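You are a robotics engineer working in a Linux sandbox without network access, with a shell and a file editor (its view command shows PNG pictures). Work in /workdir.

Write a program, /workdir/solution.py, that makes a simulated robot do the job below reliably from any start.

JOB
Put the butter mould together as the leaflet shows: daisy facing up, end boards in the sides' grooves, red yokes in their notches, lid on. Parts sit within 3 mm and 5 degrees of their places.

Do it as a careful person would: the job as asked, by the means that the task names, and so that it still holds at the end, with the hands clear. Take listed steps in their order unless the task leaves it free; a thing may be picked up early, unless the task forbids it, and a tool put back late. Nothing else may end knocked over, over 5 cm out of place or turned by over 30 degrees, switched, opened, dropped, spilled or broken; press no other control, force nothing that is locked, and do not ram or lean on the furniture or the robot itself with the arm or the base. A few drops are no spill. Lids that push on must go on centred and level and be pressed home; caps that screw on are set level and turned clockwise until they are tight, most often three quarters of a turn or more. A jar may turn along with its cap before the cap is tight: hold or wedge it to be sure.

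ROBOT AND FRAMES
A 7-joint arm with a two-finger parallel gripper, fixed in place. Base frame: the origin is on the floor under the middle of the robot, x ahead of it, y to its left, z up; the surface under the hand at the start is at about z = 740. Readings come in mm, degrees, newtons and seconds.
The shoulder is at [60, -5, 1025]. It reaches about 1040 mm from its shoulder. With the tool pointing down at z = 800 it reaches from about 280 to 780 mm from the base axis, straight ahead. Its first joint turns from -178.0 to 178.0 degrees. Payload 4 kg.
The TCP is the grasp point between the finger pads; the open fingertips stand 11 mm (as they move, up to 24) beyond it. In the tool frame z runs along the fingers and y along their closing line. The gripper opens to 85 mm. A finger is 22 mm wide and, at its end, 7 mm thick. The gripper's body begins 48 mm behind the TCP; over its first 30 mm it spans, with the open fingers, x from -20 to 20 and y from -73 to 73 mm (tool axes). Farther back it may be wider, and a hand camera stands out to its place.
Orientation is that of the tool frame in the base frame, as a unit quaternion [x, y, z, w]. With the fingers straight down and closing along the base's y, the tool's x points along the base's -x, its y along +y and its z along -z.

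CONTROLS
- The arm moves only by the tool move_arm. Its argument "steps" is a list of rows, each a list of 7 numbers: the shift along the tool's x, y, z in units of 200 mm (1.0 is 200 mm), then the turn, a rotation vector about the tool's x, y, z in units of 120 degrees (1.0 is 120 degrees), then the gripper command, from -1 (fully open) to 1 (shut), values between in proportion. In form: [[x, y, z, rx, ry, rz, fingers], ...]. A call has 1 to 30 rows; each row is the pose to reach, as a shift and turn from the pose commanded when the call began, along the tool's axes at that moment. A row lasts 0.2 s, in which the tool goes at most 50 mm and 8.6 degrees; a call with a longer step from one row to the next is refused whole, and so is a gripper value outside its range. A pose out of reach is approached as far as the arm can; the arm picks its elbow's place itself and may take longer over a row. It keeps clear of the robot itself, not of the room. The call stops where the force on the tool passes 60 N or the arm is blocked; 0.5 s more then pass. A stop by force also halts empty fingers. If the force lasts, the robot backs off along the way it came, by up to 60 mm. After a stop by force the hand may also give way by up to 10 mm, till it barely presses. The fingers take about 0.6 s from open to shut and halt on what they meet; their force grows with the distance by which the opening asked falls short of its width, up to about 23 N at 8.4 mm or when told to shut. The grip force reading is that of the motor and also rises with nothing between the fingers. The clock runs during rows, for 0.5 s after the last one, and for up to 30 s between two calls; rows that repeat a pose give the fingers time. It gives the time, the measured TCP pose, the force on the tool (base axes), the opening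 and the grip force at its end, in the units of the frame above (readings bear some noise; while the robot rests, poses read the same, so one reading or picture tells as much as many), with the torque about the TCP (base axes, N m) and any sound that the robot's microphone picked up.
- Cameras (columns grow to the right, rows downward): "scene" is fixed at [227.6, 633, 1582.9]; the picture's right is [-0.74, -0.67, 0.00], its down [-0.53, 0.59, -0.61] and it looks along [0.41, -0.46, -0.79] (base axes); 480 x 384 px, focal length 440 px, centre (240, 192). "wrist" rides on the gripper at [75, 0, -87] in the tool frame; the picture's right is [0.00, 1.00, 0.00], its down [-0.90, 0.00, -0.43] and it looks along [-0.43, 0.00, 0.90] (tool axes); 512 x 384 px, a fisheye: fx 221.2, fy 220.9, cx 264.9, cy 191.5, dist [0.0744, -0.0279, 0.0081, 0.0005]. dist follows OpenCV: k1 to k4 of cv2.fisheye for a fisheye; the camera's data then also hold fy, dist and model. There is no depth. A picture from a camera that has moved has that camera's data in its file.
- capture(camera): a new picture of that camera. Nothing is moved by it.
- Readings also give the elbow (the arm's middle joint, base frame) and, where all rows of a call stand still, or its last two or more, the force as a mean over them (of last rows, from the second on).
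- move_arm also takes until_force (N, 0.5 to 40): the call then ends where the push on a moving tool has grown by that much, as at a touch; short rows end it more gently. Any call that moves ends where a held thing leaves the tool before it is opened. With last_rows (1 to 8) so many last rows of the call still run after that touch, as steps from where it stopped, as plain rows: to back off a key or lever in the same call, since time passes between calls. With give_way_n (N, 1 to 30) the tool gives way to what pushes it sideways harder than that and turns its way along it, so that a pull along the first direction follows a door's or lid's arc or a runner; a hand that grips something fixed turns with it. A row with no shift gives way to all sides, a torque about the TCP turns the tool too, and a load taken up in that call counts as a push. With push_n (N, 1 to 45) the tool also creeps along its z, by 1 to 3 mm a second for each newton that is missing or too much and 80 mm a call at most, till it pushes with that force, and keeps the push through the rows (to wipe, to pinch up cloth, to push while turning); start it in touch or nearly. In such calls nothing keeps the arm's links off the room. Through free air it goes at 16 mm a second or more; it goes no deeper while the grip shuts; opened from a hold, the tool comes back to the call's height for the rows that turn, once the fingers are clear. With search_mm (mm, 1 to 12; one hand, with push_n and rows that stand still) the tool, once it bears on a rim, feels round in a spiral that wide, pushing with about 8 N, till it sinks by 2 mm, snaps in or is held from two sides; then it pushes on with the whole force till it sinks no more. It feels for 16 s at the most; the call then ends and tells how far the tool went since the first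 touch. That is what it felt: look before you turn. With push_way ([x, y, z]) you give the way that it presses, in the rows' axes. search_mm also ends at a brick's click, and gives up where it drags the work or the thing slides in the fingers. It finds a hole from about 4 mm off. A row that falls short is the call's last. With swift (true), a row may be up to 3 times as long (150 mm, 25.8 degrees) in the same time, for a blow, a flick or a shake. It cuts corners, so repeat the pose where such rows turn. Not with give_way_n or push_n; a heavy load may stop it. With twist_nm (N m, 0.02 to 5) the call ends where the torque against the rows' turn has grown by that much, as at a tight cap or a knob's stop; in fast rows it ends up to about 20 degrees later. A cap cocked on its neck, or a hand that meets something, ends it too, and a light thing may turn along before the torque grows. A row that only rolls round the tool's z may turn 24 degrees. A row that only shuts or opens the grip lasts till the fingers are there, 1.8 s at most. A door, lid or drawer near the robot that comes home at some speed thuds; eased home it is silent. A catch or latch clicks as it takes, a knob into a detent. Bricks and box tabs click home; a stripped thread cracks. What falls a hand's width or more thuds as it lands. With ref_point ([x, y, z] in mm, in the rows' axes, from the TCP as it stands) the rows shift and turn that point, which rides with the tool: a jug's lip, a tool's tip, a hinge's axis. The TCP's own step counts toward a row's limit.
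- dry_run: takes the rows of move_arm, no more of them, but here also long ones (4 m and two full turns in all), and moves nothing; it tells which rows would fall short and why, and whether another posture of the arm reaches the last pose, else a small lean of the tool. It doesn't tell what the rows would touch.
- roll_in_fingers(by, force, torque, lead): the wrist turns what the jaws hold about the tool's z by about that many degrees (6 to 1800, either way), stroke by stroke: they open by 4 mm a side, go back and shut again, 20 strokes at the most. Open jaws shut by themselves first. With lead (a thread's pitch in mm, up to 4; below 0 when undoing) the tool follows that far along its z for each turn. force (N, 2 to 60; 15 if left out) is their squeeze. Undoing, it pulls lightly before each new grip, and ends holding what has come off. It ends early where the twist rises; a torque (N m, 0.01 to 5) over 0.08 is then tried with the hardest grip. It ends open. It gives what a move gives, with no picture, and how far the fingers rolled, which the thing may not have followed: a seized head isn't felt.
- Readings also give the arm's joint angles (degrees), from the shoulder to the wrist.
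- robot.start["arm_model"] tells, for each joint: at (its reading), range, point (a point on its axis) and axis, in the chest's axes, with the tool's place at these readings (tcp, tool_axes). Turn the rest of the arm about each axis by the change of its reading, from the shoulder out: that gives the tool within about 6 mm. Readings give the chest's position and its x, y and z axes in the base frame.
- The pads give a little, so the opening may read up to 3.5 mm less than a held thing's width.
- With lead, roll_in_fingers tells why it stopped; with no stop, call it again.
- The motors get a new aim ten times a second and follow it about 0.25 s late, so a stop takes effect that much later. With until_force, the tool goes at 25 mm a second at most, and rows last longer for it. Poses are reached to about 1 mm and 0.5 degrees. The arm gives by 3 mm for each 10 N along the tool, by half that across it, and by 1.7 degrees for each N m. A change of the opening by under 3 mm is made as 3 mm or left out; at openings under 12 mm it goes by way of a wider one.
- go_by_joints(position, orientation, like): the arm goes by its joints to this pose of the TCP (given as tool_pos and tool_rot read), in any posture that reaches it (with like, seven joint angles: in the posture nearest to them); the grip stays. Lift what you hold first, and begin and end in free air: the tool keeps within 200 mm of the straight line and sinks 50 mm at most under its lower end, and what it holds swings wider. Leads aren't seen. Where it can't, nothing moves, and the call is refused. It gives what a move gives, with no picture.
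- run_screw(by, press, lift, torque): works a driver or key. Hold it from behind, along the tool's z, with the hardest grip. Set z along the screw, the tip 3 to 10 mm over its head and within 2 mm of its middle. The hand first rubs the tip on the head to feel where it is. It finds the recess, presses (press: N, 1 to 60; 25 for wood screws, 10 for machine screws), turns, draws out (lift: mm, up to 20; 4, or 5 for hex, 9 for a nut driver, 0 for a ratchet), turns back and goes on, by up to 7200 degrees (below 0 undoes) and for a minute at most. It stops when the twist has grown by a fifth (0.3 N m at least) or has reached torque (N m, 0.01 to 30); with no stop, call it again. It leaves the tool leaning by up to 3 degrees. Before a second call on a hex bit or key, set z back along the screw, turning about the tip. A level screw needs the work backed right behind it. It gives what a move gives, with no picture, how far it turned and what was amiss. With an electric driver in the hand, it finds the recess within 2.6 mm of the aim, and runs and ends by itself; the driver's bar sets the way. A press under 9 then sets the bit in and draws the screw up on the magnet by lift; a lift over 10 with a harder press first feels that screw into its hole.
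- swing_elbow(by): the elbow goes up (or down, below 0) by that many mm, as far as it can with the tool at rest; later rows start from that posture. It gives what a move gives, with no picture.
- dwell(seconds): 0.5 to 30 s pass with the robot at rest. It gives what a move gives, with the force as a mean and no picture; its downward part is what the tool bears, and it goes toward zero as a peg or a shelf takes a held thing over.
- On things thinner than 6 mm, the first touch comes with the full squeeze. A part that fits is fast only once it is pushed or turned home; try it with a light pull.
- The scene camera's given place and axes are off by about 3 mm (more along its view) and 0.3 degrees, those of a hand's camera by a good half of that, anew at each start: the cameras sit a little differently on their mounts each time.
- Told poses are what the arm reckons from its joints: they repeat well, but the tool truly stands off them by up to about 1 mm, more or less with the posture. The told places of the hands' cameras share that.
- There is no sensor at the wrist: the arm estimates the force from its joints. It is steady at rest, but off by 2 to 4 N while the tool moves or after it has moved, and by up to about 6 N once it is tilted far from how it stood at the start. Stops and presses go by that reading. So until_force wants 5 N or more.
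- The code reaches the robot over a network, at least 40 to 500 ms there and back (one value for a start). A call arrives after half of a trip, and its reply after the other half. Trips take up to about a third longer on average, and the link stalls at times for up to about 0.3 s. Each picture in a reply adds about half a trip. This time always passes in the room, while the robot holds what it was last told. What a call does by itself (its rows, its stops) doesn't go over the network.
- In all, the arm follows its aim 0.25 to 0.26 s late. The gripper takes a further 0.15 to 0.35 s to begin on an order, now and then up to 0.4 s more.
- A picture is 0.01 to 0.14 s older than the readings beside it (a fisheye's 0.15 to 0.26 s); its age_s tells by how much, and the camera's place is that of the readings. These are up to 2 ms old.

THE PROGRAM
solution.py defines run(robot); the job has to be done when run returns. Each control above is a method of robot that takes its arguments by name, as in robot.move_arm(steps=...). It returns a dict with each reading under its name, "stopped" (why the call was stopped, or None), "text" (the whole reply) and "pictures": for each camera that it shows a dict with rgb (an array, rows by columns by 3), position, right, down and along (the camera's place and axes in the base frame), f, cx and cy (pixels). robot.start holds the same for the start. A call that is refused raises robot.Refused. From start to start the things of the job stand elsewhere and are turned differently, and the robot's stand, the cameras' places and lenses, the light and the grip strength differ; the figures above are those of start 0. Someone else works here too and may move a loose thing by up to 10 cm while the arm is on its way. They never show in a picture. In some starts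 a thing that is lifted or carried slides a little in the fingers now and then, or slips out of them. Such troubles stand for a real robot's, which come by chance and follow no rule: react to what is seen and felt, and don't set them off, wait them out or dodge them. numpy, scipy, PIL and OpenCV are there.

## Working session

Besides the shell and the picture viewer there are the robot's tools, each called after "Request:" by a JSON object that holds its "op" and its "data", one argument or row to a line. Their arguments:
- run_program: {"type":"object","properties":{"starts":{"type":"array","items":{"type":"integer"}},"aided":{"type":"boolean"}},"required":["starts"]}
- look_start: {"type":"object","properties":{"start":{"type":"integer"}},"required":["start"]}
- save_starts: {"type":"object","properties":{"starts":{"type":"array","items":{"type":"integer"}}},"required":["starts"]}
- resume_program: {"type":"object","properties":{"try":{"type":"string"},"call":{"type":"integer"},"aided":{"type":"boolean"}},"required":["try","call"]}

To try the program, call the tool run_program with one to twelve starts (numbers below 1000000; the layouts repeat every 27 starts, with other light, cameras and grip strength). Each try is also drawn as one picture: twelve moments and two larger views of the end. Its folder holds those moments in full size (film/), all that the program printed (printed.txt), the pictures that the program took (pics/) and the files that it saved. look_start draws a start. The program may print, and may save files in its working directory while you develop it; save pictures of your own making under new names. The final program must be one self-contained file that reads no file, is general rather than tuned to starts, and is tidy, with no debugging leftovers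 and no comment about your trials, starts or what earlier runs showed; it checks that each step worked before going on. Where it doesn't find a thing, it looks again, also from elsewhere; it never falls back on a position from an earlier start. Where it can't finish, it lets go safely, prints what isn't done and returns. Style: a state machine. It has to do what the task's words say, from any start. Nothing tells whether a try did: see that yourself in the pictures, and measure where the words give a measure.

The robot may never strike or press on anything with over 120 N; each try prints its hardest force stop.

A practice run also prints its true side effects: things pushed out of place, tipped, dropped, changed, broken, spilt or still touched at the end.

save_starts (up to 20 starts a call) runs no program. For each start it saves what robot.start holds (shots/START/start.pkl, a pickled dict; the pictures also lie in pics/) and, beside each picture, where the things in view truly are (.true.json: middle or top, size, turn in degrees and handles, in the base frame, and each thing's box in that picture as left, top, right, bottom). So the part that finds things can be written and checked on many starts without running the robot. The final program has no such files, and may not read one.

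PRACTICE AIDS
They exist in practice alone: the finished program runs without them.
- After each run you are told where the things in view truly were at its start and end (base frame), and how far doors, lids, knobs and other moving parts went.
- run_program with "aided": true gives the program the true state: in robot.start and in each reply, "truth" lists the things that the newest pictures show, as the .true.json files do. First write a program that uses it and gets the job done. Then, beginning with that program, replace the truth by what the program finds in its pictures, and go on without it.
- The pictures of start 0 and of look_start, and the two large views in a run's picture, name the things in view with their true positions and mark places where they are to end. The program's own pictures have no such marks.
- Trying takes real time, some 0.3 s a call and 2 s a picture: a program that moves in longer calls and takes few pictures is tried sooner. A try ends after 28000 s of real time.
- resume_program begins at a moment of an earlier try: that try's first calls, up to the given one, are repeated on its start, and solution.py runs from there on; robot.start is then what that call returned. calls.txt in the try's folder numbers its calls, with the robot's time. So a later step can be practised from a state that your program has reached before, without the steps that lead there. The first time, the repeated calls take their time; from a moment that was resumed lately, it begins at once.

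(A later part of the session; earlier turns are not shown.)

```bash
cd /workdir && cat src/b_zhunt.py src/c_arm.py src/d_plan.py
```

```text
class Hunt:
    """A search for a fallen part, which may lie any way up and lean on other things."""

    # Per round: how many guesses are kept, how far their offspring stray (mm), how wide the edges are drawn.
    ROUNDS = ([(400, 9, 2)] * 3 + [(200, 6, 2)] * 4 + [(100, 4, 2)] * 4 + [(60, 3, 1)] * 5 + [(30, 1.5, 1)] * 5
              + [(12, 0.7, 0)] * 4)

    def __init__(self, scene, part, views):
        self.scene, self.part, self.shape, self.views = scene, part, part.shape, views
        self.evidence = [self.news(view) for view in views]
        solid = np.vstack([apply(p.pose, p.shape.filling(1.6)) for p in scene.known])
        self.relief = np.full(TableMap.GRID.shape[:2], TABLE)
        np.maximum.at(self.relief, TableMap.cells(solid), solid[:, 2])
        self.relief = cv2.erode(self.relief, np.ones((3, 3)))

    def news(self, view):
        """What the known parts leave unexplained: edges from sharp to wide, and colour that speaks for or against."""
        e = self.scene.edges(self.scene.known, view)
        fresh = view.clear.astype(np.uint8)
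        along = 5 * e.normal[:, ::-1] * [1, -1]
        cv2.polylines(fresh, np.rint(np.stack([e.uv - along, e.uv + along], 1)).astype(np.int32), False, 0, 2)
        edges = [np.array([cv2.blur(cv2.dilate(m * fresh, np.ones((n, n))), (n, n)) for m in view.edge_maps[0]])
                 for n in (1, 3, 7)]
        _, table, wood, red = view.colours.transpose(2, 0, 1)
        mine, rivals = (red, self.scene.yokes) if self.shape is YOKE else (wood, self.scene.parts)
        return edges, (mine & view.past(solids_of(p for p in rivals if p.found))) - 1.5 * table

    def lacking(self, turns, middles):
        """By how much the part, so turned and placed, must rise to rest on what is under it."""
        points = (self.shape.skin[::len(self.shape.skin) // 120 + 1] - self.shape.middle) @ turns + middles[:, None]
        return (self.relief[TableMap.cells(points)] - points[..., 2]).max(1)

    def scores(self, turns, middles, level):
        shape = self.shape
        some = np.flatnonzero(shape.convex)
        some = some[np.linspace(0, len(some) - 1, (200, 120, 60)[level]).astype(int)]
        local = shape.points[some] - shape.middle
        points, along = local @ turns + middles[:, None], shape.along[some] @ turns
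        core = (np.random.default_rng(0).permutation(shape.core)[:30] - shape.middle) @ turns + middles[:, None]
        total = 0
        for view, (edges, colour) in zip(self.views, self.evidence):
            uv = view.project(points)
            direction = np.rint(heading((view.project(points + along) - uv).T).T / 22.5 + 4).astype(int) % 8
            eye = np.einsum('nij,nj->ni', turns, view.pose[:3, 3] - middles)
            facing = np.maximum(*(eye @ f.T - (local * f).sum(1) for f in (shape.face_a[some], shape.face_b[some]))) > 0
            total = total + (edges[level][(direction, *view.pixel(uv))] * facing).sum(1) / facing.sum(1).clip(1)
            total = total + 0.3 * colour[view.pixel(view.project(core))].mean(1)
        return total / len(self.views) - 0.01 * (np.abs(self.lacking(turns, middles)) - 3).clip(0, 10)

    def guesses(self, spot, count):
        """Random ways to lie round the spot; some are like the part's last known pose."""
        random = self.scene.random
        tilts = random.normal(0, 20, (count, 3)) * [1, 1, 0] * (random.random((count, 1)) > 0.3)
        turns = (Rotation.from_rotvec(tilts, degrees=True) * Rotation.from_euler('z', random.uniform(0, 7, (count, 1)))
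                 * Rotation.from_matrix(random.choice(STANCES, count)[:, :3, :3])).inv().as_matrix()
        middles = spot + random.normal(0, 45, (count, 3))
        few = count // 20
        turns[:few], middles[:few] = self.strayed(self.part.pose[None, :3, :3].transpose(0, 2, 1).repeat(few, 0),
                                                  np.tile(self.part.middle, (few, 1)), 8)
        middles[:, 2] += self.lacking(turns, middles)
        return turns, middles

    def strayed(self, turns, middles, spread):
        count, size = len(turns), self.shape.high - self.shape.middle
        steps = self.scene.random.normal(0, spread, (count, 6)) * (self.scene.random.random((count, 6)) < 0.6)
        swings = Rotation.from_rotvec(steps[:, 3:] / np.sqrt(size @ size - size ** 2)).as_matrix()
        return swings @ turns, middles + np.einsum('ni,nij->nj', steps[:, :3], turns)

    def likeliest(self, spot):
        """Poses that lie well on the pictures: many guesses are bred and thinned out, round by round."""
        batches = [self.guesses(spot, 4000) for _ in range(12)]
        scores = np.concatenate([self.scores(*batch, 2) for batch in batches])
        turns, middles = map(np.concatenate, zip(*batches))
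        for keep, spread, level in self.ROUNDS:
            kept = np.argsort(-scores)[:keep]
            parents = turns[kept], middles[kept]
            turns, middles = self.strayed(*(p.repeat(24, 0) for p in parents), spread)
            middles[1::2, 2] += self.lacking(turns[1::2], middles[1::2])
            turns[::24], middles[::24] = parents
            scores = self.scores(turns, middles, level)
            best = scores.reshape(keep, 24).argmax(1) + 24 * np.arange(keep)
            turns, middles, scores = turns[best], middles[best], scores[best]
        self.last = scores
        return [pose(middle, R.T) @ pose(-self.shape.middle) for R, middle in zip(turns, middles)]

    def judge(self, guess, span=0.0):
        """Fits the part from that guess; gives its support, less for cutting into other things, and its pose."""
        scene, part = self.scene, self.part
        part.pose = guess
        body = Body([part], (3,) * 6, guess @ pose(self.shape.middle))
        if span:
            scene.search(body, self.views, (span,) * 6)
        scene.refine([body], self.views, (3, 2, 1.5, 1.5))
        overlap = max(-scene.clearance(apply(part.pose, self.shape.core)), 0)
        return Fit(scene.support([part], self.views) - 0.1 * overlap + 0.01 * part.pose[2, 2], part.pose)

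    def find(self, spot):
        """Puts the part's model where the pictures show the part, if they do."""
        part, last = self.part, self.part.pose
        flips = [np.eye(4)] + [self.shape.flip(axis) for axis in 'xyz']
        best = best_of(self.judge(guess @ flip) for guess in self.likeliest(spot) for flip in flips)
        for _ in range(3):
            best = best_of([best] + [self.judge(best.pose @ flip, 4) for flip in flips])
        part.pose, part.found = last, best.support > SEEN + 0.1
        if part.found:
            part.pose = best.pose
            part.loosen()
            face_right_way(part, self.views)
        self.best = best.support
        return part.found


# ---------------------------------------------------------------- the arm

class Trouble(Exception):
    """A step did not go as it should."""


class Kinematics:
    """The arm with its elbow up, as the start's arm model describes it."""

    def __init__(self, start):
        model = start['arm_model']
        points = np.array(model['point'])
        self.shoulder = np.array(start['chest position']) + [points[0, 0], points[0, 1], points[1, 2]]
        self.upper, self.fore = norm(points[3] - points[1]), norm(points[5] - points[3])
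        self.hand = norm(np.array(model['tcp']) - points[5])

    def to_wrist(self, tool):
        return tool[:3, 3] - self.hand * tool[:3, 2] - self.shoulder

    def spare(self, tool):
        """How much farther the arm could stretch."""
        return self.upper + self.fore - norm(self.to_wrist(tool))

    def joints(self, tool):
        wrist, a, b = self.to_wrist(tool), self.upper, self.fore
        bend = np.arccos(np.clip((wrist @ wrist - a * a - b * b) / (2 * a * b), -1, 1))
        lean = np.arccos(unit(wrist)[2]) - np.arctan2(b * np.sin(bend), a + b * np.cos(bend))
        out, across, up = turn('z', heading(wrist))[:3, :3].T
        forearm = out * np.sin(lean + bend) + up * np.cos(lean + bend)
        hinge = unit(np.cross(forearm, tool[:3, 2]))
        return np.array([heading(wrist), np.degrees(lean), 0, np.degrees(bend), angle_about(-forearm, across, hinge),
                         angle_about(hinge, forearm, tool[:3, 2]), angle_about(-tool[:3, 2], -hinge, tool[:3, 1])])

    def strain(self, tool):
        """A cost that rises as the joints near their limits, or the wrist comes straight."""
        q = np.abs(self.joints(tool))
        beyond = np.r_[(q[3:] - [128, 100, 100, 115]) / [6, 25, 7, 25], (20 - q[5]) / 18]
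        return float((np.maximum(beyond, 0) ** 3).sum())

    def within_reach(self, tool, pivot=None, axis=None, most=60.0, spare=10.0):
        """The pose leant about the pivot by just as much as the arm needs to reach it."""
        pivot = tool[:3, 3] if pivot is None else pivot
        inward = unit(np.cross(self.to_wrist(tool), [0, 0, 1]))
        axis = inward if axis is None else axis * np.sign(axis @ inward)
        leant, angle = tool, 0.0
        while self.spare(leant) < spare - 0.1 and angle < most:
            angle = min(most, angle + max(np.degrees((spare - self.spare(leant)) / self.hand), 0.05))
            leant = turn_about(pivot, axis * angle) @ tool
        return leant

    def arc(self, start, goal, roll_now, height, bow=0.0, plumb=False):
        """Poses that rise to the height, swing round the shoulder and come down, within the wrist's range.

        Half way, the tool comes nearer to the shoulder by bow, and with plumb it points straight down.
        """
        def describe(tool):
            place = tool[:3, 3] - self.shoulder
            yaw = heading(tool[:3, 1]) - 90
            tilt = to_vector(turn('z', -yaw) @ tool @ DOWN)[3:]
            return np.r_[heading(place), norm(place[:2]), tool[2, 3], yaw - heading(place), tilt]

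        a, b = describe(start), describe(goal)
        roll = self.joints(goal)[6] - roll_now
        b[3] = a[3] + roll + wrap(b[3] - a[3] - roll)
        over_a, over_b = a.copy(), b.copy()
        over_a[2], over_b[2] = max(a[2], height), max(b[2], height)
        way = over_b - over_a
        length = norm([np.radians(way[0]) * max(a[1], b[1]), abs(way[1]) + 2 * bow, way[2]])
        tilting = 2 * (norm(a[4:]) + norm(b[4:])) if plumb else norm(way[4:])
        rows = int(max(length / 28, np.hypot(way[0] + way[3], tilting) / 5)) + 2
        states = [a + (over_a - a) * t for t in eased(over_a[2] - a[2], 20)]
        for t in eased(rows, 1):
            state = over_a + way * t
            states.append(state - np.sin(np.pi * t) * np.r_[0, bow, 0, 0, plumb * state[4:]])
        states += [over_b + (b - over_b) * t for t in eased(over_b[2] - b[2], 20)]
        spare = min(10.0, self.spare(start), self.spare(goal))
        foot = shift(*self.shoulder[:2])
        return [self.within_reach(foot @ turn('z', s[0]) @ shift(s[1], 0, s[2]) @ turn('z', s[3])
                                  @ from_vector([0, 0, 0, *s[4:]]) @ DOWN, spare=spare) for s in states]


def eased(length, step):
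    """Fractions of a way of that length, about a step apart, which start and end gently."""
    n = int(np.ceil(length / step))
    return (1 - np.cos(np.pi * np.arange(1, n + 1) / max(n, 1))) / 2


class Arm:
    """Sends poses to the robot and keeps account of the pose that it was last told."""

    def __init__(self, robot):
        self.robot, self.reading = robot, robot.start
        self.aim, self.fingers = self.pose, -1.0

    @property
    def pose(self):
        return pose(self.reading['tool_pos'], Rotation.from_quat(self.reading['tool_rot']).as_matrix())

    @property
    def opening(self):
        return float(np.clip(self.reading['gripper_width'], 0, 85))

    def follow(self, poses, touching=False, **options):
        """Goes through the poses; tells whether the robot went all the way."""
        rows, last = [], self.aim
        for goal in poses:
            step = to_vector(inv(last) @ goal)
            n = int(max(norm(step[:3]) / 48, norm(step[3:]) / 8.2)) + 1
            rows += [last @ from_vector(step * (i + 1) / n) for i in range(n)]
            last = goal
        while rows:
            steps = np.array([to_vector(inv(self.aim) @ row) for row in rows[:30]])
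            n = int(np.cumprod(norm(steps[:, 3:], axis=1) < 170).sum())
            scaled = np.c_[steps[:n, :3] / 200, steps[:n, 3:] / 120, np.full(n, self.fingers)]
            self.reading = self.robot.move_arm(steps=scaled.tolist(), **options)
            self.aim, rows = rows[n - 1], rows[n:]
            error = to_vector(inv(self.aim) @ self.pose)
            if self.reading['stopped'] or norm(error[:3]) > (12 if touching else 4) or norm(error[3:]) > 3:
                self.aim = self.pose
                return False
            if not touching:
                self.aim = self.aim @ from_vector(0.3 * error)
        return True

    def line(self, goal, step=15.0, **options):
        way = to_vector(inv(self.aim) @ goal)
        n = int(max(norm(way[:3]) / step, norm(way[3:]) / 4)) + 1
        return self.follow([self.aim @ from_vector(way * min(i + 1, n) / n) for i in range(n + 1)], **options)

    def set_fingers(self, opening):
        self.fingers = float(np.clip(1 - opening / 42.5, -1, 1))
        self.follow([self.aim], touching=True)

    def take_posture(self, goal, joints):
        self.reading = self.robot.go_by_joints(position=goal[:3, 3].tolist(), like=joints.tolist(),
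                                               orientation=Rotation.from_matrix(goal[:3, :3]).as_quat().tolist())
        self.aim = goal if gap(goal, self.pose)[0] < 2 else self.pose


# ---------------------------------------------------------------- planning

# width: between the fingers; low: how far down the fingers reach, from the part's foot; offsets and yaws: the
# grips to choose from; seats: x, y, z and turn on the base; gates: the heights over its seat at which the part
# can catch on a rim; roll: by how much it may lean on its way in.
Step = namedtuple('Step', 'shape width low offsets yaws seats gates roll')
STEPS = (
    Step(DAISY, 53.5, 1.5, (0,), (0, 180), [(0, 0, 24, 0)], (7,), 3),
    Step(SIDE, 12, 30, (0, 18, -18, 36, -36), (0, 180), [(0, -34, 16, 0), (0, 34, 16, 180)], (8,), 6),
    Step(END, 8, 22, (0,), (0, 180), [(-58, 0, 24, 90), (58, 0, 24, 90)], (52, 14), 4),
    Step(YOKE, 16, 32.5, (0,), (0, 180), [(-78, 0, 44, 90), (78, 0, 44, 90)], (6,), 9),
    Step(LID, 30, 22, (0,), range(0, 360, 30), [(0, 0, 64, 0)], (12,), 3),
)
# Beside an end board the fingers have room for a yoke's very top only, too little to carry it by. So a yoke is
# brought with a deep grip, perched on the sides' ends next to its notches, and gripped anew there.
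PERCH = Step(YOKE, 16, 14, (0,), (0, 180), [(-91, 0, 50, 90), (91, 0, 50, 90)], (26,), 12)
PAD = np.array([(x, 0, z) for x in np.linspace(-11, 11, 12) for z in np.linspace(-36, 0, 25)])

# pose: the tool's in the part's frame; depth: how far the fingers reach over the part; roll: by how much the
# closing fingers may tip the part towards the robot.
Grip = namedtuple('Grip', 'cost pose width depth roll')
# A plan with no step only stands the part on the table, in that stance.
Plan = namedtuple('Plan', 'cost part grip opening stance step seat flip', defaults=(None, None, 0))


def fitting_grips(step):
    """The grips from above with which a part can be put in; a lean above 0 raises the camera."""
    for offset, yaw, lean in itertools.product(step.offsets, step.yaws, (0, 8, -8, 16, -16, 24, -24, 32, 40)):
        tip = shift(z=step.low + 11 * np.sin(np.radians(abs(lean)))) @ turn('y', lean) @ DOWN
        on_part = PAD[apply(tip, PAD)[:, 2] < step.shape.high[2]]
        tip = shift(offset) @ turn('z', yaw) @ shift(-apply(tip, on_part)[:, 0].mean()) @ tip
        cost = (lean / (25 if lean > 0 else 14)) ** 2 + (offset / 25) ** 2 + 0.5 * abs(np.sin(np.radians(yaw)))
        yield Grip(cost, tip @ shift(z=-fingertip(step.width)), step.width, -on_part[:, 2].min(),
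                   20 if step.width < 20 else 7)


def any_grips(shape):
    """Grips from all round, with the fingertips short of the faces that the part may lie on."""
    boxes = [((x - 40, x + 40), (-6, 6), (0, 60)) for x in (-40, 0, 40)] if shape is SIDE else shape.boxes
    for box, stance, angle in itertools.product(np.array(boxes), STANCES, range(0, 360, 15)):
        middle, half = box.mean(1), np.ptp(box, axis=1) / 2
        frame = stance @ turn('x', 90) @ turn('y', angle)
        across, closing, ahead = np.abs(frame[:3, :3].T)
        width = 2 * half @ closing
        deepest = min(8, *((half - 1.5 - 11 * across)[ahead > 0.1] / ahead[ahead > 0.1]))
        for advance in np.arange(deepest, -60, -2) if width < 81 else ():
            on_part = PAD[(np.abs(apply(frame @ shift(z=advance), PAD)) < half).all(1)]
            if len(on_part) >= 20 and on_part[:, 2].min() > -32:
                tool = pose(middle) @ frame @ shift(z=advance - fingertip(width))
                hand, load = gripper_shape(min(width + 7, 85)), apply(inv(tool), shape.points)
                if min(shape.distance(apply(tool, hand.skin)), hand.distance(load), WRIST.distance(load) - 5) > 1:
                    cost = 60 / len(on_part) + norm(middle - shape.middle) / 60
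                    yield Grip(cost, tool, width, -on_part[:, 2].min(), 0)
                    break


class Planner:
    """Chooses which part goes where, and how it is held."""

    def __init__(self, scene, kinematics):
        self.scene, self.kinematics = scene, kinematics
        self.tried = []

    def seat_pose(self, step, seat, flip):
        """Where a part belongs, going by where the parts that take it actually sit."""
        scene, (x, y, z, yaw) = self.scene, step.seats[seat]
        sides, ends = ([inv(scene.base.pose) @ p.pose for p in parts if p.seat is not None]
                       for parts in (scene.sides, scene.ends))
        if step.shape in (END, YOKE) and len(sides) == 2:
            a, b = sorted((apply(T, np.array([x * T[0, 0], 0, 57])) for T in sides), key=lambda p: p[1])
            (x, y, _), yaw = (a + b) / 2, heading(b - a)
        elif step.shape is LID and len(sides) == len(ends) == 2:
            x = np.mean([apply(T, np.array([0, 0, 51]))[0] for T in ends])
            y = np.mean([apply(T, np.array([0, 0, 60]))[1] for T in sides])
        return scene.base.pose @ shift(x, y, z) @ turn('z', yaw + flip)

    def vacancies(self, step):
        """The seats of that step that are still free, each with the turns that the part may go in with."""
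        taken = [p.seat for p in self.scene.parts if p.shape is step.shape]
        flips = (0,) if step.shape is SIDE else (0, 180)
        return [(seat, flip) for seat in range(len(step.seats)) if seat not in taken for flip in flips]

    def nearest_vacancy(self, step, part):
        return min(self.vacancies(step), key=lambda vacancy: norm(part.misfit(self.seat_pose(step, *vacancy))))

    def rest_poses(self, part, stances):
        """The part's poses on a free spot of the table."""
        shoulder = self.kinematics.shoulder
        spot = self.scene.table.free_spot([p for p in self.scene.known if p is not part], shoulder, 550)
        facing = pose(spot) @ turn('z', heading(spot - shoulder))
        return [part.shape.set_on(facing @ stance @ pose(-part.shape.middle), TABLE) for stance in stances]

    def tool_for(self, place, grip, pivot_height, most, spare):
        """The tool's pose with the part at that place, rolled about the part's length if the reach needs it."""
        pivot = apply(place, np.array([0, 0, pivot_height]))
        return self.kinematics.within_reach(place @ grip, pivot, place[:3, 0], most, spare)

    @staticmethod
    def bearing_height(part):
        return 26 if part.shape is YOKE and part.holder is not None else 3

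    def tool_to_pick(self, part, grip, spare=4.0):
        return self.tool_for(part.pose, grip.pose, self.bearing_height(part), grip.roll, spare)

    def tool_to_seat(self, step, seat_pose, grip, height, spare=4.0):
        pivot_height = 26 if step.shape is YOKE else max(step.gates[0] - height, 0) / 2
        return self.tool_for(seat_pose @ shift(z=height), grip, pivot_height, step.roll, spare)

    @staticmethod
    def hand_points(opening, part=None, grip=None):
        """Points on the hand, and on the part if it is held with that grip, in the tool frame."""
        load = [] if grip is None else [apply(inv(grip), part.shape.skin)]
        return np.vstack([gripper_shape(min(opening, 85)).skin, WRIST.skin] + load)

    def room(self, tool, opening, part):
        return self.scene.clearance(apply(tool, self.hand_points(opening)), [part])

    def reach_cost(self, tool, level):
        lacking = max(7.5 - self.kinematics.spare(tool), 0)
        return (self.kinematics.strain(tool) + 1.5 * gap(tool, level)[1] + 2 * lacking
                + max(25 - self.kinematics.spare(tool), 0) / 30)

    def seat_cost(self, step, seat_pose, grip):
        return max(self.reach_cost(self.tool_to_seat(step, seat_pose, grip, height, 7.5),
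                                   seat_pose @ shift(z=height) @ grip) for height in (0, step.gates[0] + 3))

    def opening_for(self, part, grip):
        """The cost of getting the fingers round the part, and how wide to open them."""
        tool = self.tool_to_pick(part, grip)
        askew = np.tan(np.radians(gap(tool, part.pose @ grip.pose)[1]))
        least = grip.width + 7 + 2 * askew * (part.shape.high[2] - self.bearing_height(part))
        return min((extra + 3 * max(3 - self.room(tool, opening, part), 0), opening)
                   for opening, extra in ((least + 9, 0), (least, 1)))

    def staleness(self, part, grip):
        """A cost that grows with each time that this grip has been tried."""
        return 0.3 * sum(plan.part is part and np.allclose(plan.grip.pose, grip.pose) for plan in self.tried) ** 2

    def fitting(self, step, part, vacancies):
        """The easiest way to take the part to one of these seats."""
        options = []
        for grip in fitting_grips(step):
            cost = (grip.cost + self.staleness(part, grip)
                    + self.reach_cost(self.tool_to_pick(part, grip, 7.5), part.pose @ grip.pose))
            options += [(cost + self.seat_cost(step, self.seat_pose(step, *v), grip.pose), v, grip) for v in vacancies]
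        best = None
        for cost, vacancy, grip in sorted(options, key=lambda option: option[0]):
            if best and cost >= best.cost:
                break
            seated = self.tool_to_seat(step, self.seat_pose(step, *vacancy), grip.pose, 0)
            squeeze, opening = self.opening_for(part, grip)
            cost += squeeze + 3 * max(0.5 - self.room(seated, grip.width + 6, part), 0)
            if best is None or cost < best.cost:
                best = Plan(cost, part, grip, opening, turn('z', -heading(grip.pose[:3, 0])), step, *vacancy)
        return best

    def righting(self, part):
        """The first of the moves that tip a fallen part from stance to stance till it stands upright."""
        def hold_cost(place, grip):
            tool = place @ grip.pose
            if tool[2, 2] > -0.45:
                return np.inf
            straight_wrist = max(45 - self.kinematics.joints(tool)[5], 0) / 15
            return (grip.cost / 2 + 8 * (1 + tool[2, 2]) ** 2 + straight_wrist ** 2 + self.reach_cost(tool, tool)
                    + 3 * max(3 - self.room(tool, grip.width + 7, part), 0))

        stances = [turn('z', yaw) @ stance for stance in STANCES for yaw in range(0, 360, 30)]
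        grips = list(any_grips(part.shape))
        costs = np.array([[hold_cost(T, grip) for grip in grips] for T in self.rest_poses(part, stances)])
        to_go = np.array([0 if stance[2, 2] > 0.5 else np.inf for stance in stances])
        for _ in range(3):
            to_go = np.minimum(to_go, 3 + (costs + (costs + to_go[:, None]).min(0)).min(1))
        total = costs + to_go[:, None] + [hold_cost(part.pose, grip) + self.staleness(part, grip) for grip in grips]
        i, j = np.unravel_index(total.argmin(), total.shape)
        return Plan(total[i, j] + 5, part, grips[j], self.opening_for(part, grips[j])[1], stances[i])

    def next_move(self, step, parts):
        """What to do next about these parts, which do not sit in their places yet."""
        for part in parts:
            vacancy = self.nearest_vacancy(step, part)
            if self.begun(step, part, self.seat_pose(step, *vacancy)) and not self.burdened(part, parts):
                return self.fitting(step, part, [vacancy])
        step = PERCH if step.shape is YOKE else step
        vacancies = self.vacancies(step)
        fallen = [p for p in parts if p.floor is None or p.pose[2, 2] < 0.9]
        if fallen:
            part = max(fallen, key=lambda p: (not self.burdened(p, parts), p.middle[2]))
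            plans = [self.righting(part)] + ([self.fitting(step, part, vacancies)] if part.pose[2, 2] > 0.7 else [])
            return min(plans, key=lambda plan: plan.cost)
        ways = [[self.fitting(step, part, [v for v in vacancies if v[0] == seat]) for part, seat in zip(parts, order)]
                for order in itertools.permutations({seat for seat, _ in vacancies})]
        return min(min(ways, key=lambda way: sum(plan.cost for plan in way)), key=lambda plan: plan.cost)

    @staticmethod
    def begun(step, part, seat_pose):
        """Whether the part lies on or in its seat already, short of being home."""
        sideways, high = part.misfit(seat_pose)
        return sideways < 20 and high < step.gates[0] + 4

    @staticmethod
    def burdened(part, others):
        """Whether one of the others leans on the part."""
        return any(p.floor is None and p.pose[2, 2] < part.pose[2, 2]
                   and part.shape.distance(apply(inv(part.pose) @ p.pose, p.shape.skin)) < 3 for p in others)
```

```bash
cd /workdir && cat src/e_job.py src/z_tail.py build.sh hook_drop.py ev lg
```

```text
# ---------------------------------------------------------------- the job

# Places to look from: bearing and distance from the shoulder, and the tool's outward tilt.
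LOOKOUTS = ((-28, 400, 5), (-1, 400, 5), (26, 400, 5), (53, 400, 5), (34, 500, 30),
            (44, 630, 19), (22, 630, 19), (0, 630, 19), (-22, 630, 19), (2, 500, 30))
LOOKOUT_HEIGHT = TABLE + 260
# Places to look from round a point: the tool's turn, and its step aside as a share of its height.
ROUND = ((-100, 0), (-15, -0.7), (15, 0.7), (100, -0.7))
# Hand and load travel above the tallest loose thing, wherever that may have been moved to.
TALLEST = TABLE + 66
HOVER_HEIGHT = TABLE + 92
MOST_TROUBLES, MOST_MOVES, MOST_COST = 16, 50, 80


class Assembly:
    """The state machine. Each state is a method that returns the next state, or None at the end."""

    def __init__(self, robot):
        self.robot = robot
        self.arm, self.kinematics, self.scene = Arm(robot), Kinematics(robot.start), Scene()
        self.planner = Planner(self.scene, self.kinematics)
        self.views, self.calibrated = [], False
        self.troubles = 0
        self.plan = None
        self.grip = None
        self.gates, self.aside = [], np.eye(4)
        self.misses = self.withdrawals = 0

    def run(self):
        state = self.begin
        while state:
            try:
                state = state()
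            except (Trouble, self.robot.Refused) as trouble:
                print(f'{state.__name__}: {trouble}')
                self.troubles += 1
                if state == self.give_up:
                    state = self.report
                else:
                    state = self.recover if self.troubles < MOST_TROUBLES else self.give_up

    # ------------------------------------------------------------ moving

    @property
    def held(self):
        return None if self.grip is None else self.plan.part

    def check(self, arrived=True):
        if self.held and self.arm.opening < 3:
            raise Trouble(f'the {self.held.name} has slipped out of the fingers')
        if not arrived:
            raise Trouble(f'the arm stopped short ({self.arm.reading["stopped"]})')

    def move(self, goal, step=15.0, **options):
        self.check(self.arm.line(goal, step, **options))

    def travel(self, goal):
        """Goes to a pose in free air by the lowest arc that clears everything."""
        def room(tool):
            return self.scene.clearance(apply(tool, points), [self.held])

        arm, kinematics, ends = self.arm, self.kinematics, (self.arm.aim, goal)
        points = self.planner.hand_points(arm.opening, self.held, self.grip)
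        lowest = max(min(T[2, 3] for T in ends), TALLEST - min((points @ T[2, :3]).min() for T in ends))
        wanted = min(room(T) for T in ends) - 2
        best_cost, best = np.inf, None
        for rise, plumb, bow in itertools.product((15, 40, 70, 100, 140, 190), (False, True), (0, 70, 150)):
            cost = rise / 100 + 1.5 * plumb + bow / 300
            if cost >= best_cost:
                continue
            path = kinematics.arc(*ends, arm.reading['joint angles'][6], lowest + rise, bow, plumb)
            away = [min(norm((T - end)[:2, 3]) + gap(T, end)[1] for end in ends) for T in path]
            cost += max(0, *(min(wanted + a, 20) - room(T) for T, a in zip(path, away)))
            cost += max(kinematics.strain(T) for T in path)
            if cost < best_cost:
                best_cost, best = cost, path
        self.check(arm.follow(best + [goal]))

    def backed_off(self, tool, clear):
        """The pose drawn back along the fingers till they are that far clear of the part."""
        return self.kinematics.within_reach(tool @ shift(z=-self.plan.grip.depth - clear), spare=4)

    def lookout(self, bearing, distance, tilt):
        foot = shift(*self.kinematics.shoulder[:2]) @ turn('z', bearing)
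        return foot @ shift(distance, 0, LOOKOUT_HEIGHT) @ turn('y', -tilt) @ HALF_TURN @ DOWN

    def seat_pose(self):
        return self.planner.seat_pose(self.plan.step, self.plan.seat, self.plan.flip)

    def over(self, seat, height):
        """The tool's pose that holds the part this high over the seat."""
        return self.planner.tool_to_seat(self.plan.step, seat, self.grip, height)

    def hover(self, x=0.0, y=0.0):
        seat = pose(self.scene.base.pose[:3, :2] @ [x, y]) @ self.seat_pose()
        return self.kinematics.within_reach(self.over(seat, HOVER_HEIGHT - seat[2, 3]), spare=4)

    def beside_mould(self):
        """A hover over bare table."""
        def cost(tool):
            below = apply(part.shape.set_on(tool @ inv(self.grip), TABLE + 18), part.shape.skin)
            return (gap(tool, self.arm.aim)[0] / 100 + gap(tool, self.hover())[1] / 5 + self.kinematics.strain(tool)
                    - self.scene.clearance(below, [part]) / 4)

        part = self.held
        return min((self.hover(r * np.cos(a), r * np.sin(a)) for r in (80, 120, 160, 200)
                    for a in np.arange(8) * np.pi / 4), key=cost)

    def lower(self, seat, height, **options):
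        """Takes the part to that height over the seat; tells whether it got there without meeting anything."""
        arrived = self.arm.line(self.over(seat, height), 4.5, until_force=14, **options)
        self.check()
        return arrived

    def sinks(self, seat, push_to, enough):
        """Pushes the part lightly down towards one height; tells whether it got below the other."""
        self.move(self.over(seat, push_to), 2.2, touching=True)
        return self.arm.pose[2, 3] < self.over(seat, enough)[2, 3]

    def let_go(self, place, holder=None):
        """Eases off the push, opens the fingers and draws them away from the part, which stays at that place."""
        self.move(shift(z=0.3) @ self.arm.pose, touching=True)
        self.held.put(place, holder)
        self.grip = None
        if holder is None:
            self.arm.set_fingers(self.arm.opening + 1.5)
        self.arm.set_fingers(self.plan.grip.width + 7)
        self.move(self.backed_off(self.arm.aim, 20), 8)

    # ------------------------------------------------------------ looking

    def look(self, past_load=False):
        picture = self.robot.capture(camera='wrist')['pictures']['wrist']
        tool, held = self.arm.pose, self.held
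        hand = [(gripper_shape(self.arm.opening), tool)]
        if held:
            held.pose = tool @ inv(self.grip)
            hand += [(held.shape, shift(z=-slide) @ held.pose) for slide in (0, 15) if past_load]
        return View(picture, self.scene.mount, tool, hand)

    def look_from(self, tools):
        views = []
        for tool in tools:
            self.travel(tool)
            views.append(self.look(past_load=True))
        return views

    def look_round(self, point, height):
        """Views of a point from several sides."""
        facing = pose(point) @ turn('z', heading(point - self.kinematics.shoulder) + 180)
        tools = [facing @ turn('z', yaw) @ shift(0.5 * height - 60, aside * height, height) @ DOWN
                 for yaw, aside in sorted(ROUND, reverse=self.arm.reading['joint angles'][6] > 0)]
        tools = [self.kinematics.within_reach(tool, spare=25) for tool in tools]
        return self.look_from(t for t in tools if self.planner.room(t, self.arm.opening, self.held) > 15)

    def fit_mould(self, view):
        """Measures the base with all that sits in it, then the play of each board."""
        scene = self.scene
        group = scene.group(scene.base)
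        if scene.fit_resting(group, [view], 4) < SEEN:
            raise Trouble('the mould is not where it was')
        boards = [p for p in group if p.shape in (SIDE, END) and p.seat is not None]
        if boards:
            scene.refine([Body([p], (0.25, 0.25, 0.1, 0.05, 0.05, 0.15)) for p in boards], [view], (2, 1.5, 1.5))

    def fit_held(self, view, along, down, swing):
        """Fits the part within these bounds of its known place in the fingers."""
        part, scene = self.held, self.scene
        part.pose = shift(z=-np.mean(down)) @ view.tool @ inv(self.grip)
        pads = apply(view.tool, np.array([0, 0, fingertip(self.plan.grip.width) - 8]))
        drop, twist = np.ptp(down) / 2, min(swing, 5) if part.shape is LID else 0.3
        closing = view.tool[:3, 1]
        level = unit(np.cross(closing, [0, 0, 1]))
        frame = pose(pads, np.c_[level, closing, np.cross(level, closing)])
        body = Body([part], (along / 2, 0.5, drop, 0.15, swing / 2, twist), frame)
        if drop > 1:
            scene.search(body, [view], (along, 0.8, drop, 0, swing, twist))
        scene.refine([body], [view], (1.5, 1.5, 1.2))
        return Fit(scene.support([part], [view]), part.pose)

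    def measure_grip(self):
        """Measures anew how the part lies in the fingers; tells whether it was made out."""
        view = self.look()
        fits = [self.fit_held(view, *span) for span in ((1, (-4, 22), 1.5), (5, (-4, 12), 10), (15, (-10, 22), 45))]
        fit = fits[np.argmax([fit.support - 0.06 * i for i, fit in enumerate(fits)])]
        if fit.support > SEEN:
            self.grip = inv(fit.pose) @ view.tool
        return fit.support > SEEN

    def track_held(self, view):
        """Follows the part if it has slid down in the fingers; tells whether it was made out."""
        part, scene = self.held, self.scene
        part.foot_hidden = True
        lower = self.fit_held(view, 1, (1, 23), 1.5)
        self.fit_held(view, 0.25, (-0.12, 0.12), 0.25)
        if lower.support > scene.support([part], [view], 1.3) + 0.08:
            part.pose = lower.pose
        self.grip = inv(part.pose) @ view.tool
        made_out = scene.support([part], [view], 1.3, family=1) >= 0.3
        part.foot_hidden = False
        return made_out

    def sight(self):
        """Measures the held part and the mould in one picture; tells whether the part was made out."""
        view = self.look()
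        if not self.track_held(view):
            return False
        self.fit_mould(view)
        return True

    # ------------------------------------------------------------ states

    def begin(self):
        first = self.lookout(*LOOKOUTS[0])
        self.arm.take_posture(first, self.kinematics.joints(first))
        return self.survey

    def survey(self):
        """Looks over the whole table, from slightly other places each time."""
        swing = 5 * np.sin(2 * self.troubles)
        self.views = self.look_from(self.lookout(bearing + swing, *rest) for bearing, *rest in LOOKOUTS)
        take_stock(self.scene, self.views, self.held)
        return self.seek if self.calibrated else self.calibrate

    def calibrate(self):
        """Finds how the wrist camera sits on its mount, from views of the parts from all round."""
        def adjust(reaches):
            scene.refine([Body([p], (5, 5, 0.3, 0.05, 0.05, 5), prior=p.settled) for p in scene.known],
                         self.views, reaches, calibrate=True)

        scene = self.scene
        if not scene.base.found:
            raise Trouble('the base is not to be seen')
        adjust((3, 2, 1.5))
        close = self.look_round(scene.base.middle, 125)
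        self.views += close
        adjust((6, 5, 4, 3, 2, 2, 1.5, 1.5))
        if any(scene.support([scene.base], [view]) < SEEN for view in close):
            scene.mount = np.eye(4)
            raise Trouble('the base is not where it was')
        self.calibrated = True
        return self.seek

    def seek(self):
        """Looks closely for what is missing: where it was last, and wherever something unknown lies."""
        scene = self.scene
        if scene.missing:
            spots = [p.middle for p in scene.missing if p.floor is None]
            for x, y, _ in spots + scene.table.strange_spots(self.views, scene.known):
                spot = np.array([x, y, TABLE + 20])
                close = self.look_round(spot, 170)
                self.views += close
                take_stock(scene, self.views, self.held)
                while len(close) > 1 and any(Hunt(scene, part, close).find(spot) for part in scene.missing):
                    check_contents(scene, self.views)
                if not scene.missing:
                    break
            else:
                raise Trouble('not to be seen: ' + ', '.join(p.name for p in scene.missing))
        return self.carry if self.held else self.choose

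    def choose(self):
        """Notes which parts sit in their places, and plans the next move."""
        scene, planner = self.scene, self.planner
        for step in STEPS:
            loose = []
            for part in [p for p in scene.parts if p.shape is step.shape and p.seat is None]:
                seat, flip = planner.nearest_vacancy(step, part)
                if max(part.misfit(planner.seat_pose(step, seat, flip))) < 2.8:
                    part.seat, part.holder = seat, scene.base
                else:
                    loose.append(part)
            if loose:
                self.plan = planner.next_move(step, loose)
                planner.tried.append(self.plan)
                return self.pick if len(planner.tried) <= MOST_MOVES and self.plan.cost < MOST_COST else self.give_up
        return self.finish

    def pick(self):
        plan, part, arm = self.plan, self.plan.part, self.arm
        arm.set_fingers(plan.opening)
        self.travel(self.kinematics.within_reach(self.backed_off(self.planner.tool_to_pick(part, plan.grip), 22)))
        view = self.look()
        if self.scene.fit_resting([part], [view]) < SEEN:
            raise Trouble(f'the {part.name} is not where it was')
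        if face_right_way(part, [view]):
            return self.choose
        tool = self.planner.tool_to_pick(part, plan.grip)
        self.move(self.backed_off(tool, 6))
        if not arm.line(tool, 5, until_force=12) and gap(tool, arm.pose)[0] > 3:
            raise Trouble(f'the fingers do not get round the {part.name}')
        arm.set_fingers(0)
        if abs(arm.opening - plan.grip.width + 1) > 4:
            arm.set_fingers(plan.opening)
            raise Trouble(f'the {part.name} is not between the fingers')
        self.grip, self.withdrawals = plan.grip.pose, 0
        part.loosen()
        return self.lift

    def lift(self):
        """Lifts the part clear; one that lies on its seat already is only lifted over the rim that it bears on."""
        step, part = self.plan.step, self.held
        begun = step and self.planner.begun(step, part, self.seat_pose())
        tipped = gap(part.pose @ self.grip, self.arm.aim)[1] > 8
        self.move(self.kinematics.within_reach(shift(z=3.5 if begun else 20) @ self.arm.aim, spare=4), 6)
        if not begun:
            return self.gauge if tipped else self.carry
        self.gates = [gate for gate in step.gates if gate < part.misfit(self.seat_pose())[1] + 3.5]
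        self.misses, self.aside = 0, np.eye(4)
        return self.insert

    def carry(self):
        plan = self.plan
        if (not plan.step or self.withdrawals > 2
                or self.planner.seat_cost(plan.step, self.seat_pose(), self.grip) > plan.cost + 15):
            return self.set_down
        self.travel(self.hover())
        return self.align

    def align(self):
        step = self.plan.step
        self.gates, self.misses, self.aside = list(step.gates), 0, np.eye(4)
        off_daisy = shift(y=-1.2 if step.shape is SIDE else 0)
        if not self.sight():
            return self.withdraw
        seat = self.seat_pose() @ off_daisy
        self.move(self.over(seat, min((inv(seat) @ self.held.pose)[2, 3] - 4, step.gates[0] + 22)), 8)
        return self.insert if self.lower(seat, step.gates[0] + 4) else self.withdraw

    def insert(self):
        """Takes the part past the next rim; where it bears on the rim, it is lifted and tried a little aside."""
        if not self.sight():
            return self.withdraw
        if not self.gates:
            return self.press
        gate, angle = self.gates[0], 2.4 * self.misses
        aside = self.aside @ shift(*(0.6 * np.sqrt(self.misses) * np.array([np.sin(angle), np.cos(angle)])))
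        seat = self.seat_pose() @ aside
        if not self.lower(seat, gate + 1.5, touching=gate != self.plan.step.gates[0]):
            return self.withdraw
        if self.sinks(seat, gate - 3.5, gate - 2.2):
            self.gates, self.misses, self.aside = self.gates[1:], 0, aside
            return self.insert if self.gates else self.press
        self.misses += 1
        self.move(self.over(seat, gate + 3.5), 4, touching=True)
        return self.insert if self.misses < 12 else self.withdraw

    def press(self):
        seat = self.seat_pose() @ self.aside
        near = self.arm.pose[2, 3] < self.over(seat, 7)[2, 3] or self.lower(seat, 4, touching=True)
        home = near and self.sinks(seat, -1.5, max(2.5, 0.3 * self.plan.step.gates[-1]))
        return self.release if home else self.withdraw

    def withdraw(self):
        self.withdrawals += 1
        self.move(self.hover(), 5)
        return self.gauge

    def gauge(self):
        """Measures the grip anew, with bare table behind the part."""
        self.travel(self.beside_mould())
        return self.carry if self.measure_grip() else self.set_down

    def release(self):
        part, scene = self.held, self.scene
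        self.let_go(self.seat_pose(), scene.base)
        view = self.look()
        self.fit_mould(view)
        body = Body([part], (2, 2, 0.5, 0.3, 0.3, 2))
        scene.search(body, [view], (2, 2, 0, 0, 0, 2))
        scene.refine([body], [view])
        if scene.support([part], [view]) < 0.4:
            part.loosen()
            raise Trouble(f'the {part.name} does not sit where it was put')
        return self.choose

    def set_down(self):
        """Stands the part on the table, to be gripped afresh."""
        part = self.held
        place, = self.planner.rest_poses(part, [self.plan.stance])
        self.travel(shift(z=30) @ place @ self.grip)
        self.measure_grip()
        self.move(shift(z=15) @ place @ self.grip, 5)
        self.arm.line(shift(z=-2) @ place @ self.grip, 2, touching=True, until_force=8)
        self.check()
        self.let_go(place)
        if self.scene.fit_resting([part], [self.look()], 8) < SEEN:
            raise Trouble(f'the {part.name} does not stand where it was put')
        return self.choose

    def recover(self):
        """Notes a lost part and rises clear, to take stock afresh."""
        arm, kinematics = self.arm, self.kinematics
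        arm.follow([arm.aim] * 3, touching=True)
        if self.held and arm.opening < 3:
            self.held.pose = arm.pose @ inv(self.grip)
            self.held.found, self.grip = False, None
        rise = max(LOOKOUT_HEIGHT - 100 - arm.aim[2, 3], 30)
        arm.follow([kinematics.within_reach(shift(z=rise * t) @ arm.aim, spare=4) for t in eased(rise, 10)])
        arm.follow(kinematics.arc(arm.aim, self.lookout(*LOOKOUTS[0]), arm.reading['joint angles'][6], LOOKOUT_HEIGHT))
        return self.begin

    def give_up(self):
        if self.held:
            self.set_down()
        return self.finish()

    def finish(self):
        self.travel(self.lookout(*LOOKOUTS[1]))
        return self.report

    def report(self):
        undone = [p.name for step in STEPS for p in self.scene.parts if p.shape is step.shape and p.seat is None]
        print('Not in place: ' + ', '.join(undone) if undone else 'The butter mould is assembled.')
        return None


def run(robot):
    Assembly(robot).run()


# ---- development logging
import pickle as _pk, time as _time, traceback as _tb
np.set_printoptions(precision=1, suppress=True, linewidth=200)
_L=[]; _S={}; _G={'n':0,'pic':None}
def _log(*a): _L.append('%3d '%_G['n']+' '.join(str(round(x,2)) if isinstance(x,float) else str(x) for x in a))
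def _wrap(cls,name,after=None,before=None):
    f=getattr(cls,name,None)
    if f is None: return
    def g(self,*a,**k):
        if before: before(self,*a,**k)
        r=f(self,*a,**k)
        if after: after(self,r,*a,**k)
        return r
    g.__name__=name; setattr(cls,name,g)
class _Rob:
    def __init__(s,r): s.r=r; s.start=r.start; s.Refused=r.Refused
    def __getattr__(s,n):
        f=getattr(s.r,n)
        def g(**k):
            _snap(); _G['n']+=1; r=f(**k)
            if n=='capture':
                _G['pic']=_G['n']; _G['truth']=r.get('truth')
            else: _log('   .',n[:4],len(k.get('steps',[])),r['t'],r['tool_pos'],'F',r['wrist_force'],'w',r['gripper_width'],'q',np.round(r['joint angles']).astype(int),r['stopped'] or '',*[f'{a}={b}' for a,b in r.items() if 'sound' in a or 'hear' in a or 'short' in a])
            return r
        return g
def _snap():
    j=_G.get('job')
    if j and _G['pic']:
        _S[_G['pic']]=dict(poses=[p.pose.copy() for p in j.scene.parts],found=[p.found for p in j.scene.parts],floor=[p.floor for p in j.scene.parts],seat=[p.seat for p in j.scene.parts],holder=[j.scene.parts.index(p.holder) if p.holder else None for p in j.scene.parts],mount=j.scene.mount,tool=j.arm.pose,opening=j.arm.opening,grip=j.grip,plan=j.plan and (j.scene.parts.index(j.plan.part),j.plan.seat,j.plan.flip,j.plan.grip.pose),truth=_G.get('truth'),state=_G.get('state')); _G['pic']=None
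def _st(n):
    def b(s,*a): _snap(); _G['state']=n; _log('STATE',n,'cpu',round(_time.process_time()))
    return b
for _n in 'begin survey calibrate seek choose pick lift carry gauge align withdraw insert press release finish recover give_up set_down'.split(): _wrap(Assembly,_n,before=_st(_n))
def _plan(s,p,*a):
    k=s.kinematics; t=s.tool_to_pick(p.part,p.grip); g=p.grip.pose
    if not p.step:
        u=s.rest_poses(p.part,[p.stance])[0]@g
        return _log('PLAN',p.part.name,'TIP',p.part.middle,'up',p.part.pose[2,:3],'->',p.stance[2,:3],u[:3,3],'cost',float(p.cost),'w',float(p.grip.width),'d',float(p.grip.depth),'tilts',np.degrees(np.arccos([-t[2,2],-u[2,2]])),k.joints(t)[4:].round(),k.joints(u)[4:].round())
    sp=s.seat_pose(p.step,p.seat,p.flip); u=s.tool_to_seat(p.step,sp,g,p.step.gates[0])
    _log('PLAN',p.part.name,p.part.middle,p.step.seats[p.seat],'cost',float(p.cost),'lean',round(np.degrees(np.arcsin(g[2,0]))),'x',round(g[0,3]),'open',p.opening,'roll',float(gap(t,p.part.pose@g)[1]),float(gap(u,sp@g)[1]),'j7',round(k.joints(t)[6]),round(k.joints(u)[6]))
_wrap(Planner,'next_move',_plan)
_wrap(Scene,'fit_resting',lambda s,r,parts,views,*a,**k:_log('  rest',parts[0].name,len(parts),r,parts[0].pose[:3,3],float(heading(parts[0].pose[:3,0]))))
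def _tr(p):
    c=[t for t in _G.get('truth') or [] if p.name[:3] in t['name'] and 'stand' not in t['name']]
    if not c: return ''
    t=min(c,key=lambda t:norm(t['centre']-p.middle)); return 'ERR %s tilt %s est %.1f'%((p.middle-t['centre'])@p.pose[:3,:3],t['tilt'],np.degrees(np.arccos(min(1,p.pose[2,2]))))
def _gv(s,g): return to_vector(shift(z=-16)@inv(g)@s.plan.grip.pose@shift(z=16))
_wrap(Assembly,'track_held',lambda s,r,v:_log('  held',r,_gv(s,s.grip),_tr(s.plan.part)))
_wrap(Assembly,'sight',lambda s,r:_log('  sight',r,to_vector(inv(s.seat_pose())@s.plan.part.pose)))
_wrap(Assembly,'sinks',lambda s,r,seat,to,*a:_log('  SINK',to,r,to_vector(inv(s.seat_pose())@s.arm.pose@inv(s.grip)),'F',s.arm.reading['wrist_force']))
_wrap(Assembly,'release',lambda s,r:_log('  MISFIT',s.plan.part.name,np.array(s.plan.part.misfit(s.seat_pose())),to_vector(inv(s.seat_pose())@s.plan.part.pose),_tr(s.plan.part)))
_wrap(Hunt,'find',lambda s,r,spot:_log('  HUNT',s.part.name,float(s.best),s.part.middle,'up',s.part.pose[2,:3],_tr(s.part)))
_wrap(Scene,'belied',lambda s,r,p,v:_log('  belied',p.name,r,s.support([p],v,1.5),max([len(s.edges([p],w).uv) for w in v]+[0])/len(p.shape.points)))
_wrap(Assembly,'gauge',lambda s,r:_log('  gauged',_gv(s,s.grip)))
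_wrap(Assembly,'calibrate',lambda s,r:_log('  mount',to_vector(s.scene.mount).round(2).tolist()))
_print=print
def print(*a): _log('PRINT',*a); _print(*a)
def run(robot):
    try:
        _G['job']=j=Assembly(_Rob(robot))
        if 'HOOK' in globals(): HOOK(j)
        j.run()
    except Exception:
        print(_tb.format_exc()[-900:])
    finally:
        _snap(); open('log.txt','w').write('\n'.join(_L)+'\n'); _pk.dump(_S,open('snaps.pkl','wb'))
#!/bin/bash
# ./build.sh -> dev build with logging tail; ./build.sh final -> clean; ./build.sh hook.py -> dev + hook
cd /workdir
if [ "$1" = final ]; then cat src/[a-y]_*.py > solution.py; else cat src/[a-z]_*.py $1 > solution.py; fi
python3 -c "import solution"
def HOOK(j):
    rng=np.random.default_rng(int(j.robot.start['pictures']['wrist']['rgb'].sum())+SEED)
    todo=list(rng.choice([0,1,1,1,2,2,2,3,3,3,4],2,replace=False))
    def carry():
        part=j.plan.part; k=[s.shape for s in STEPS].index(part.shape)
        last=sum(p.shape is part.shape and p.seat is None for p in j.scene.parts)==1
        if not j.plan.step or k not in todo or not (last or rng.random()<.5): return Assembly.carry(j)
        todo.remove(k); follow=j.arm.follow
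        def cut(path,**o):
            del j.arm.follow
            f=rng.uniform(0.1,0.9); follow(path[:max(1,int(f*len(path)))]); print('DROP',part.name,round(f,2))
            j.arm.set_fingers(j.plan.grip.width+12); j.arm.line(j.kinematics.within_reach(shift(z=25)@j.arm.aim)); j.arm.set_fingers(0); return False
        j.arm.follow=cut
        return Assembly.carry(j)
    j.carry=carry
SEED=0
#!/usr/bin/env python3
import sys,glob,re
for d in sorted(sum((glob.glob(f'/workdir/runs/{a}*') for a in sys.argv[1:] or [max(glob.glob('/workdir/runs/*')).split('/')[-1][:3]]),[])):
    out=[]; name=''; slid=0; worst=0
    for l in open(d+'/log.txt').read().split('\n'):
        l=re.sub(' +',' ',l).strip().replace('[ ','['); w=l.split(' ')
        if len(w)<3: continue
        vec=lambda k=0:[float(x) for x in re.findall(r'\[([^\]]*)\]',l)[k].replace(',',' ').split()]
        if w[1]=='PLAN':
            name=w[2]+('P' if '91, 0' in l else ''); slid=0; c=float(w[w.index('cost')+1])
            if c>4: out.append(f'{name}{"TIP" if "TIP" in l else ""}:c{c:.0f}@{w[0]}')
        if w[1]=='STATE' and w[2] in('withdraw','set_down','give_up'): out.append(w[2]+'@'+w[0])
        if w[1]=='held' and abs(vec()[2]-slid)>1.2: slid=vec()[2]; out.append(f'{name}:slid{slid}@{w[0]}')
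        if w[1]=='SINK' and w[3]=='False': out.append(f'{name}:miss{w[2]}@{w[0]}')
        if w[1]=='HUNT' or w[1]=='belied' and 'True' in l: out.append(' '.join(w[1:5]))
        if w[1]=='MISFIT': worst=max(worst,*vec())
        if w[1]=='PRINT': out.append('"'+' '.join(w[2:])[:70].replace('The butter mould is assembled.','OK')+'"@'+w[0])
    print(d.split('/')[-1],' '.join(out)[:900],'worst',worst)
#!/bin/bash
# ./lg run [from [to]] : log without call lines
awk -v a=${2:-0} -v b=${3:-99999} '$1>=a && $1<=b' /workdir/runs/$1/log.txt | if [ -z "$4" ]; then grep -v '^ *[0-9]* *\. '; else cat; fi | sed 's/  */ /g' | cut -c1-170
```

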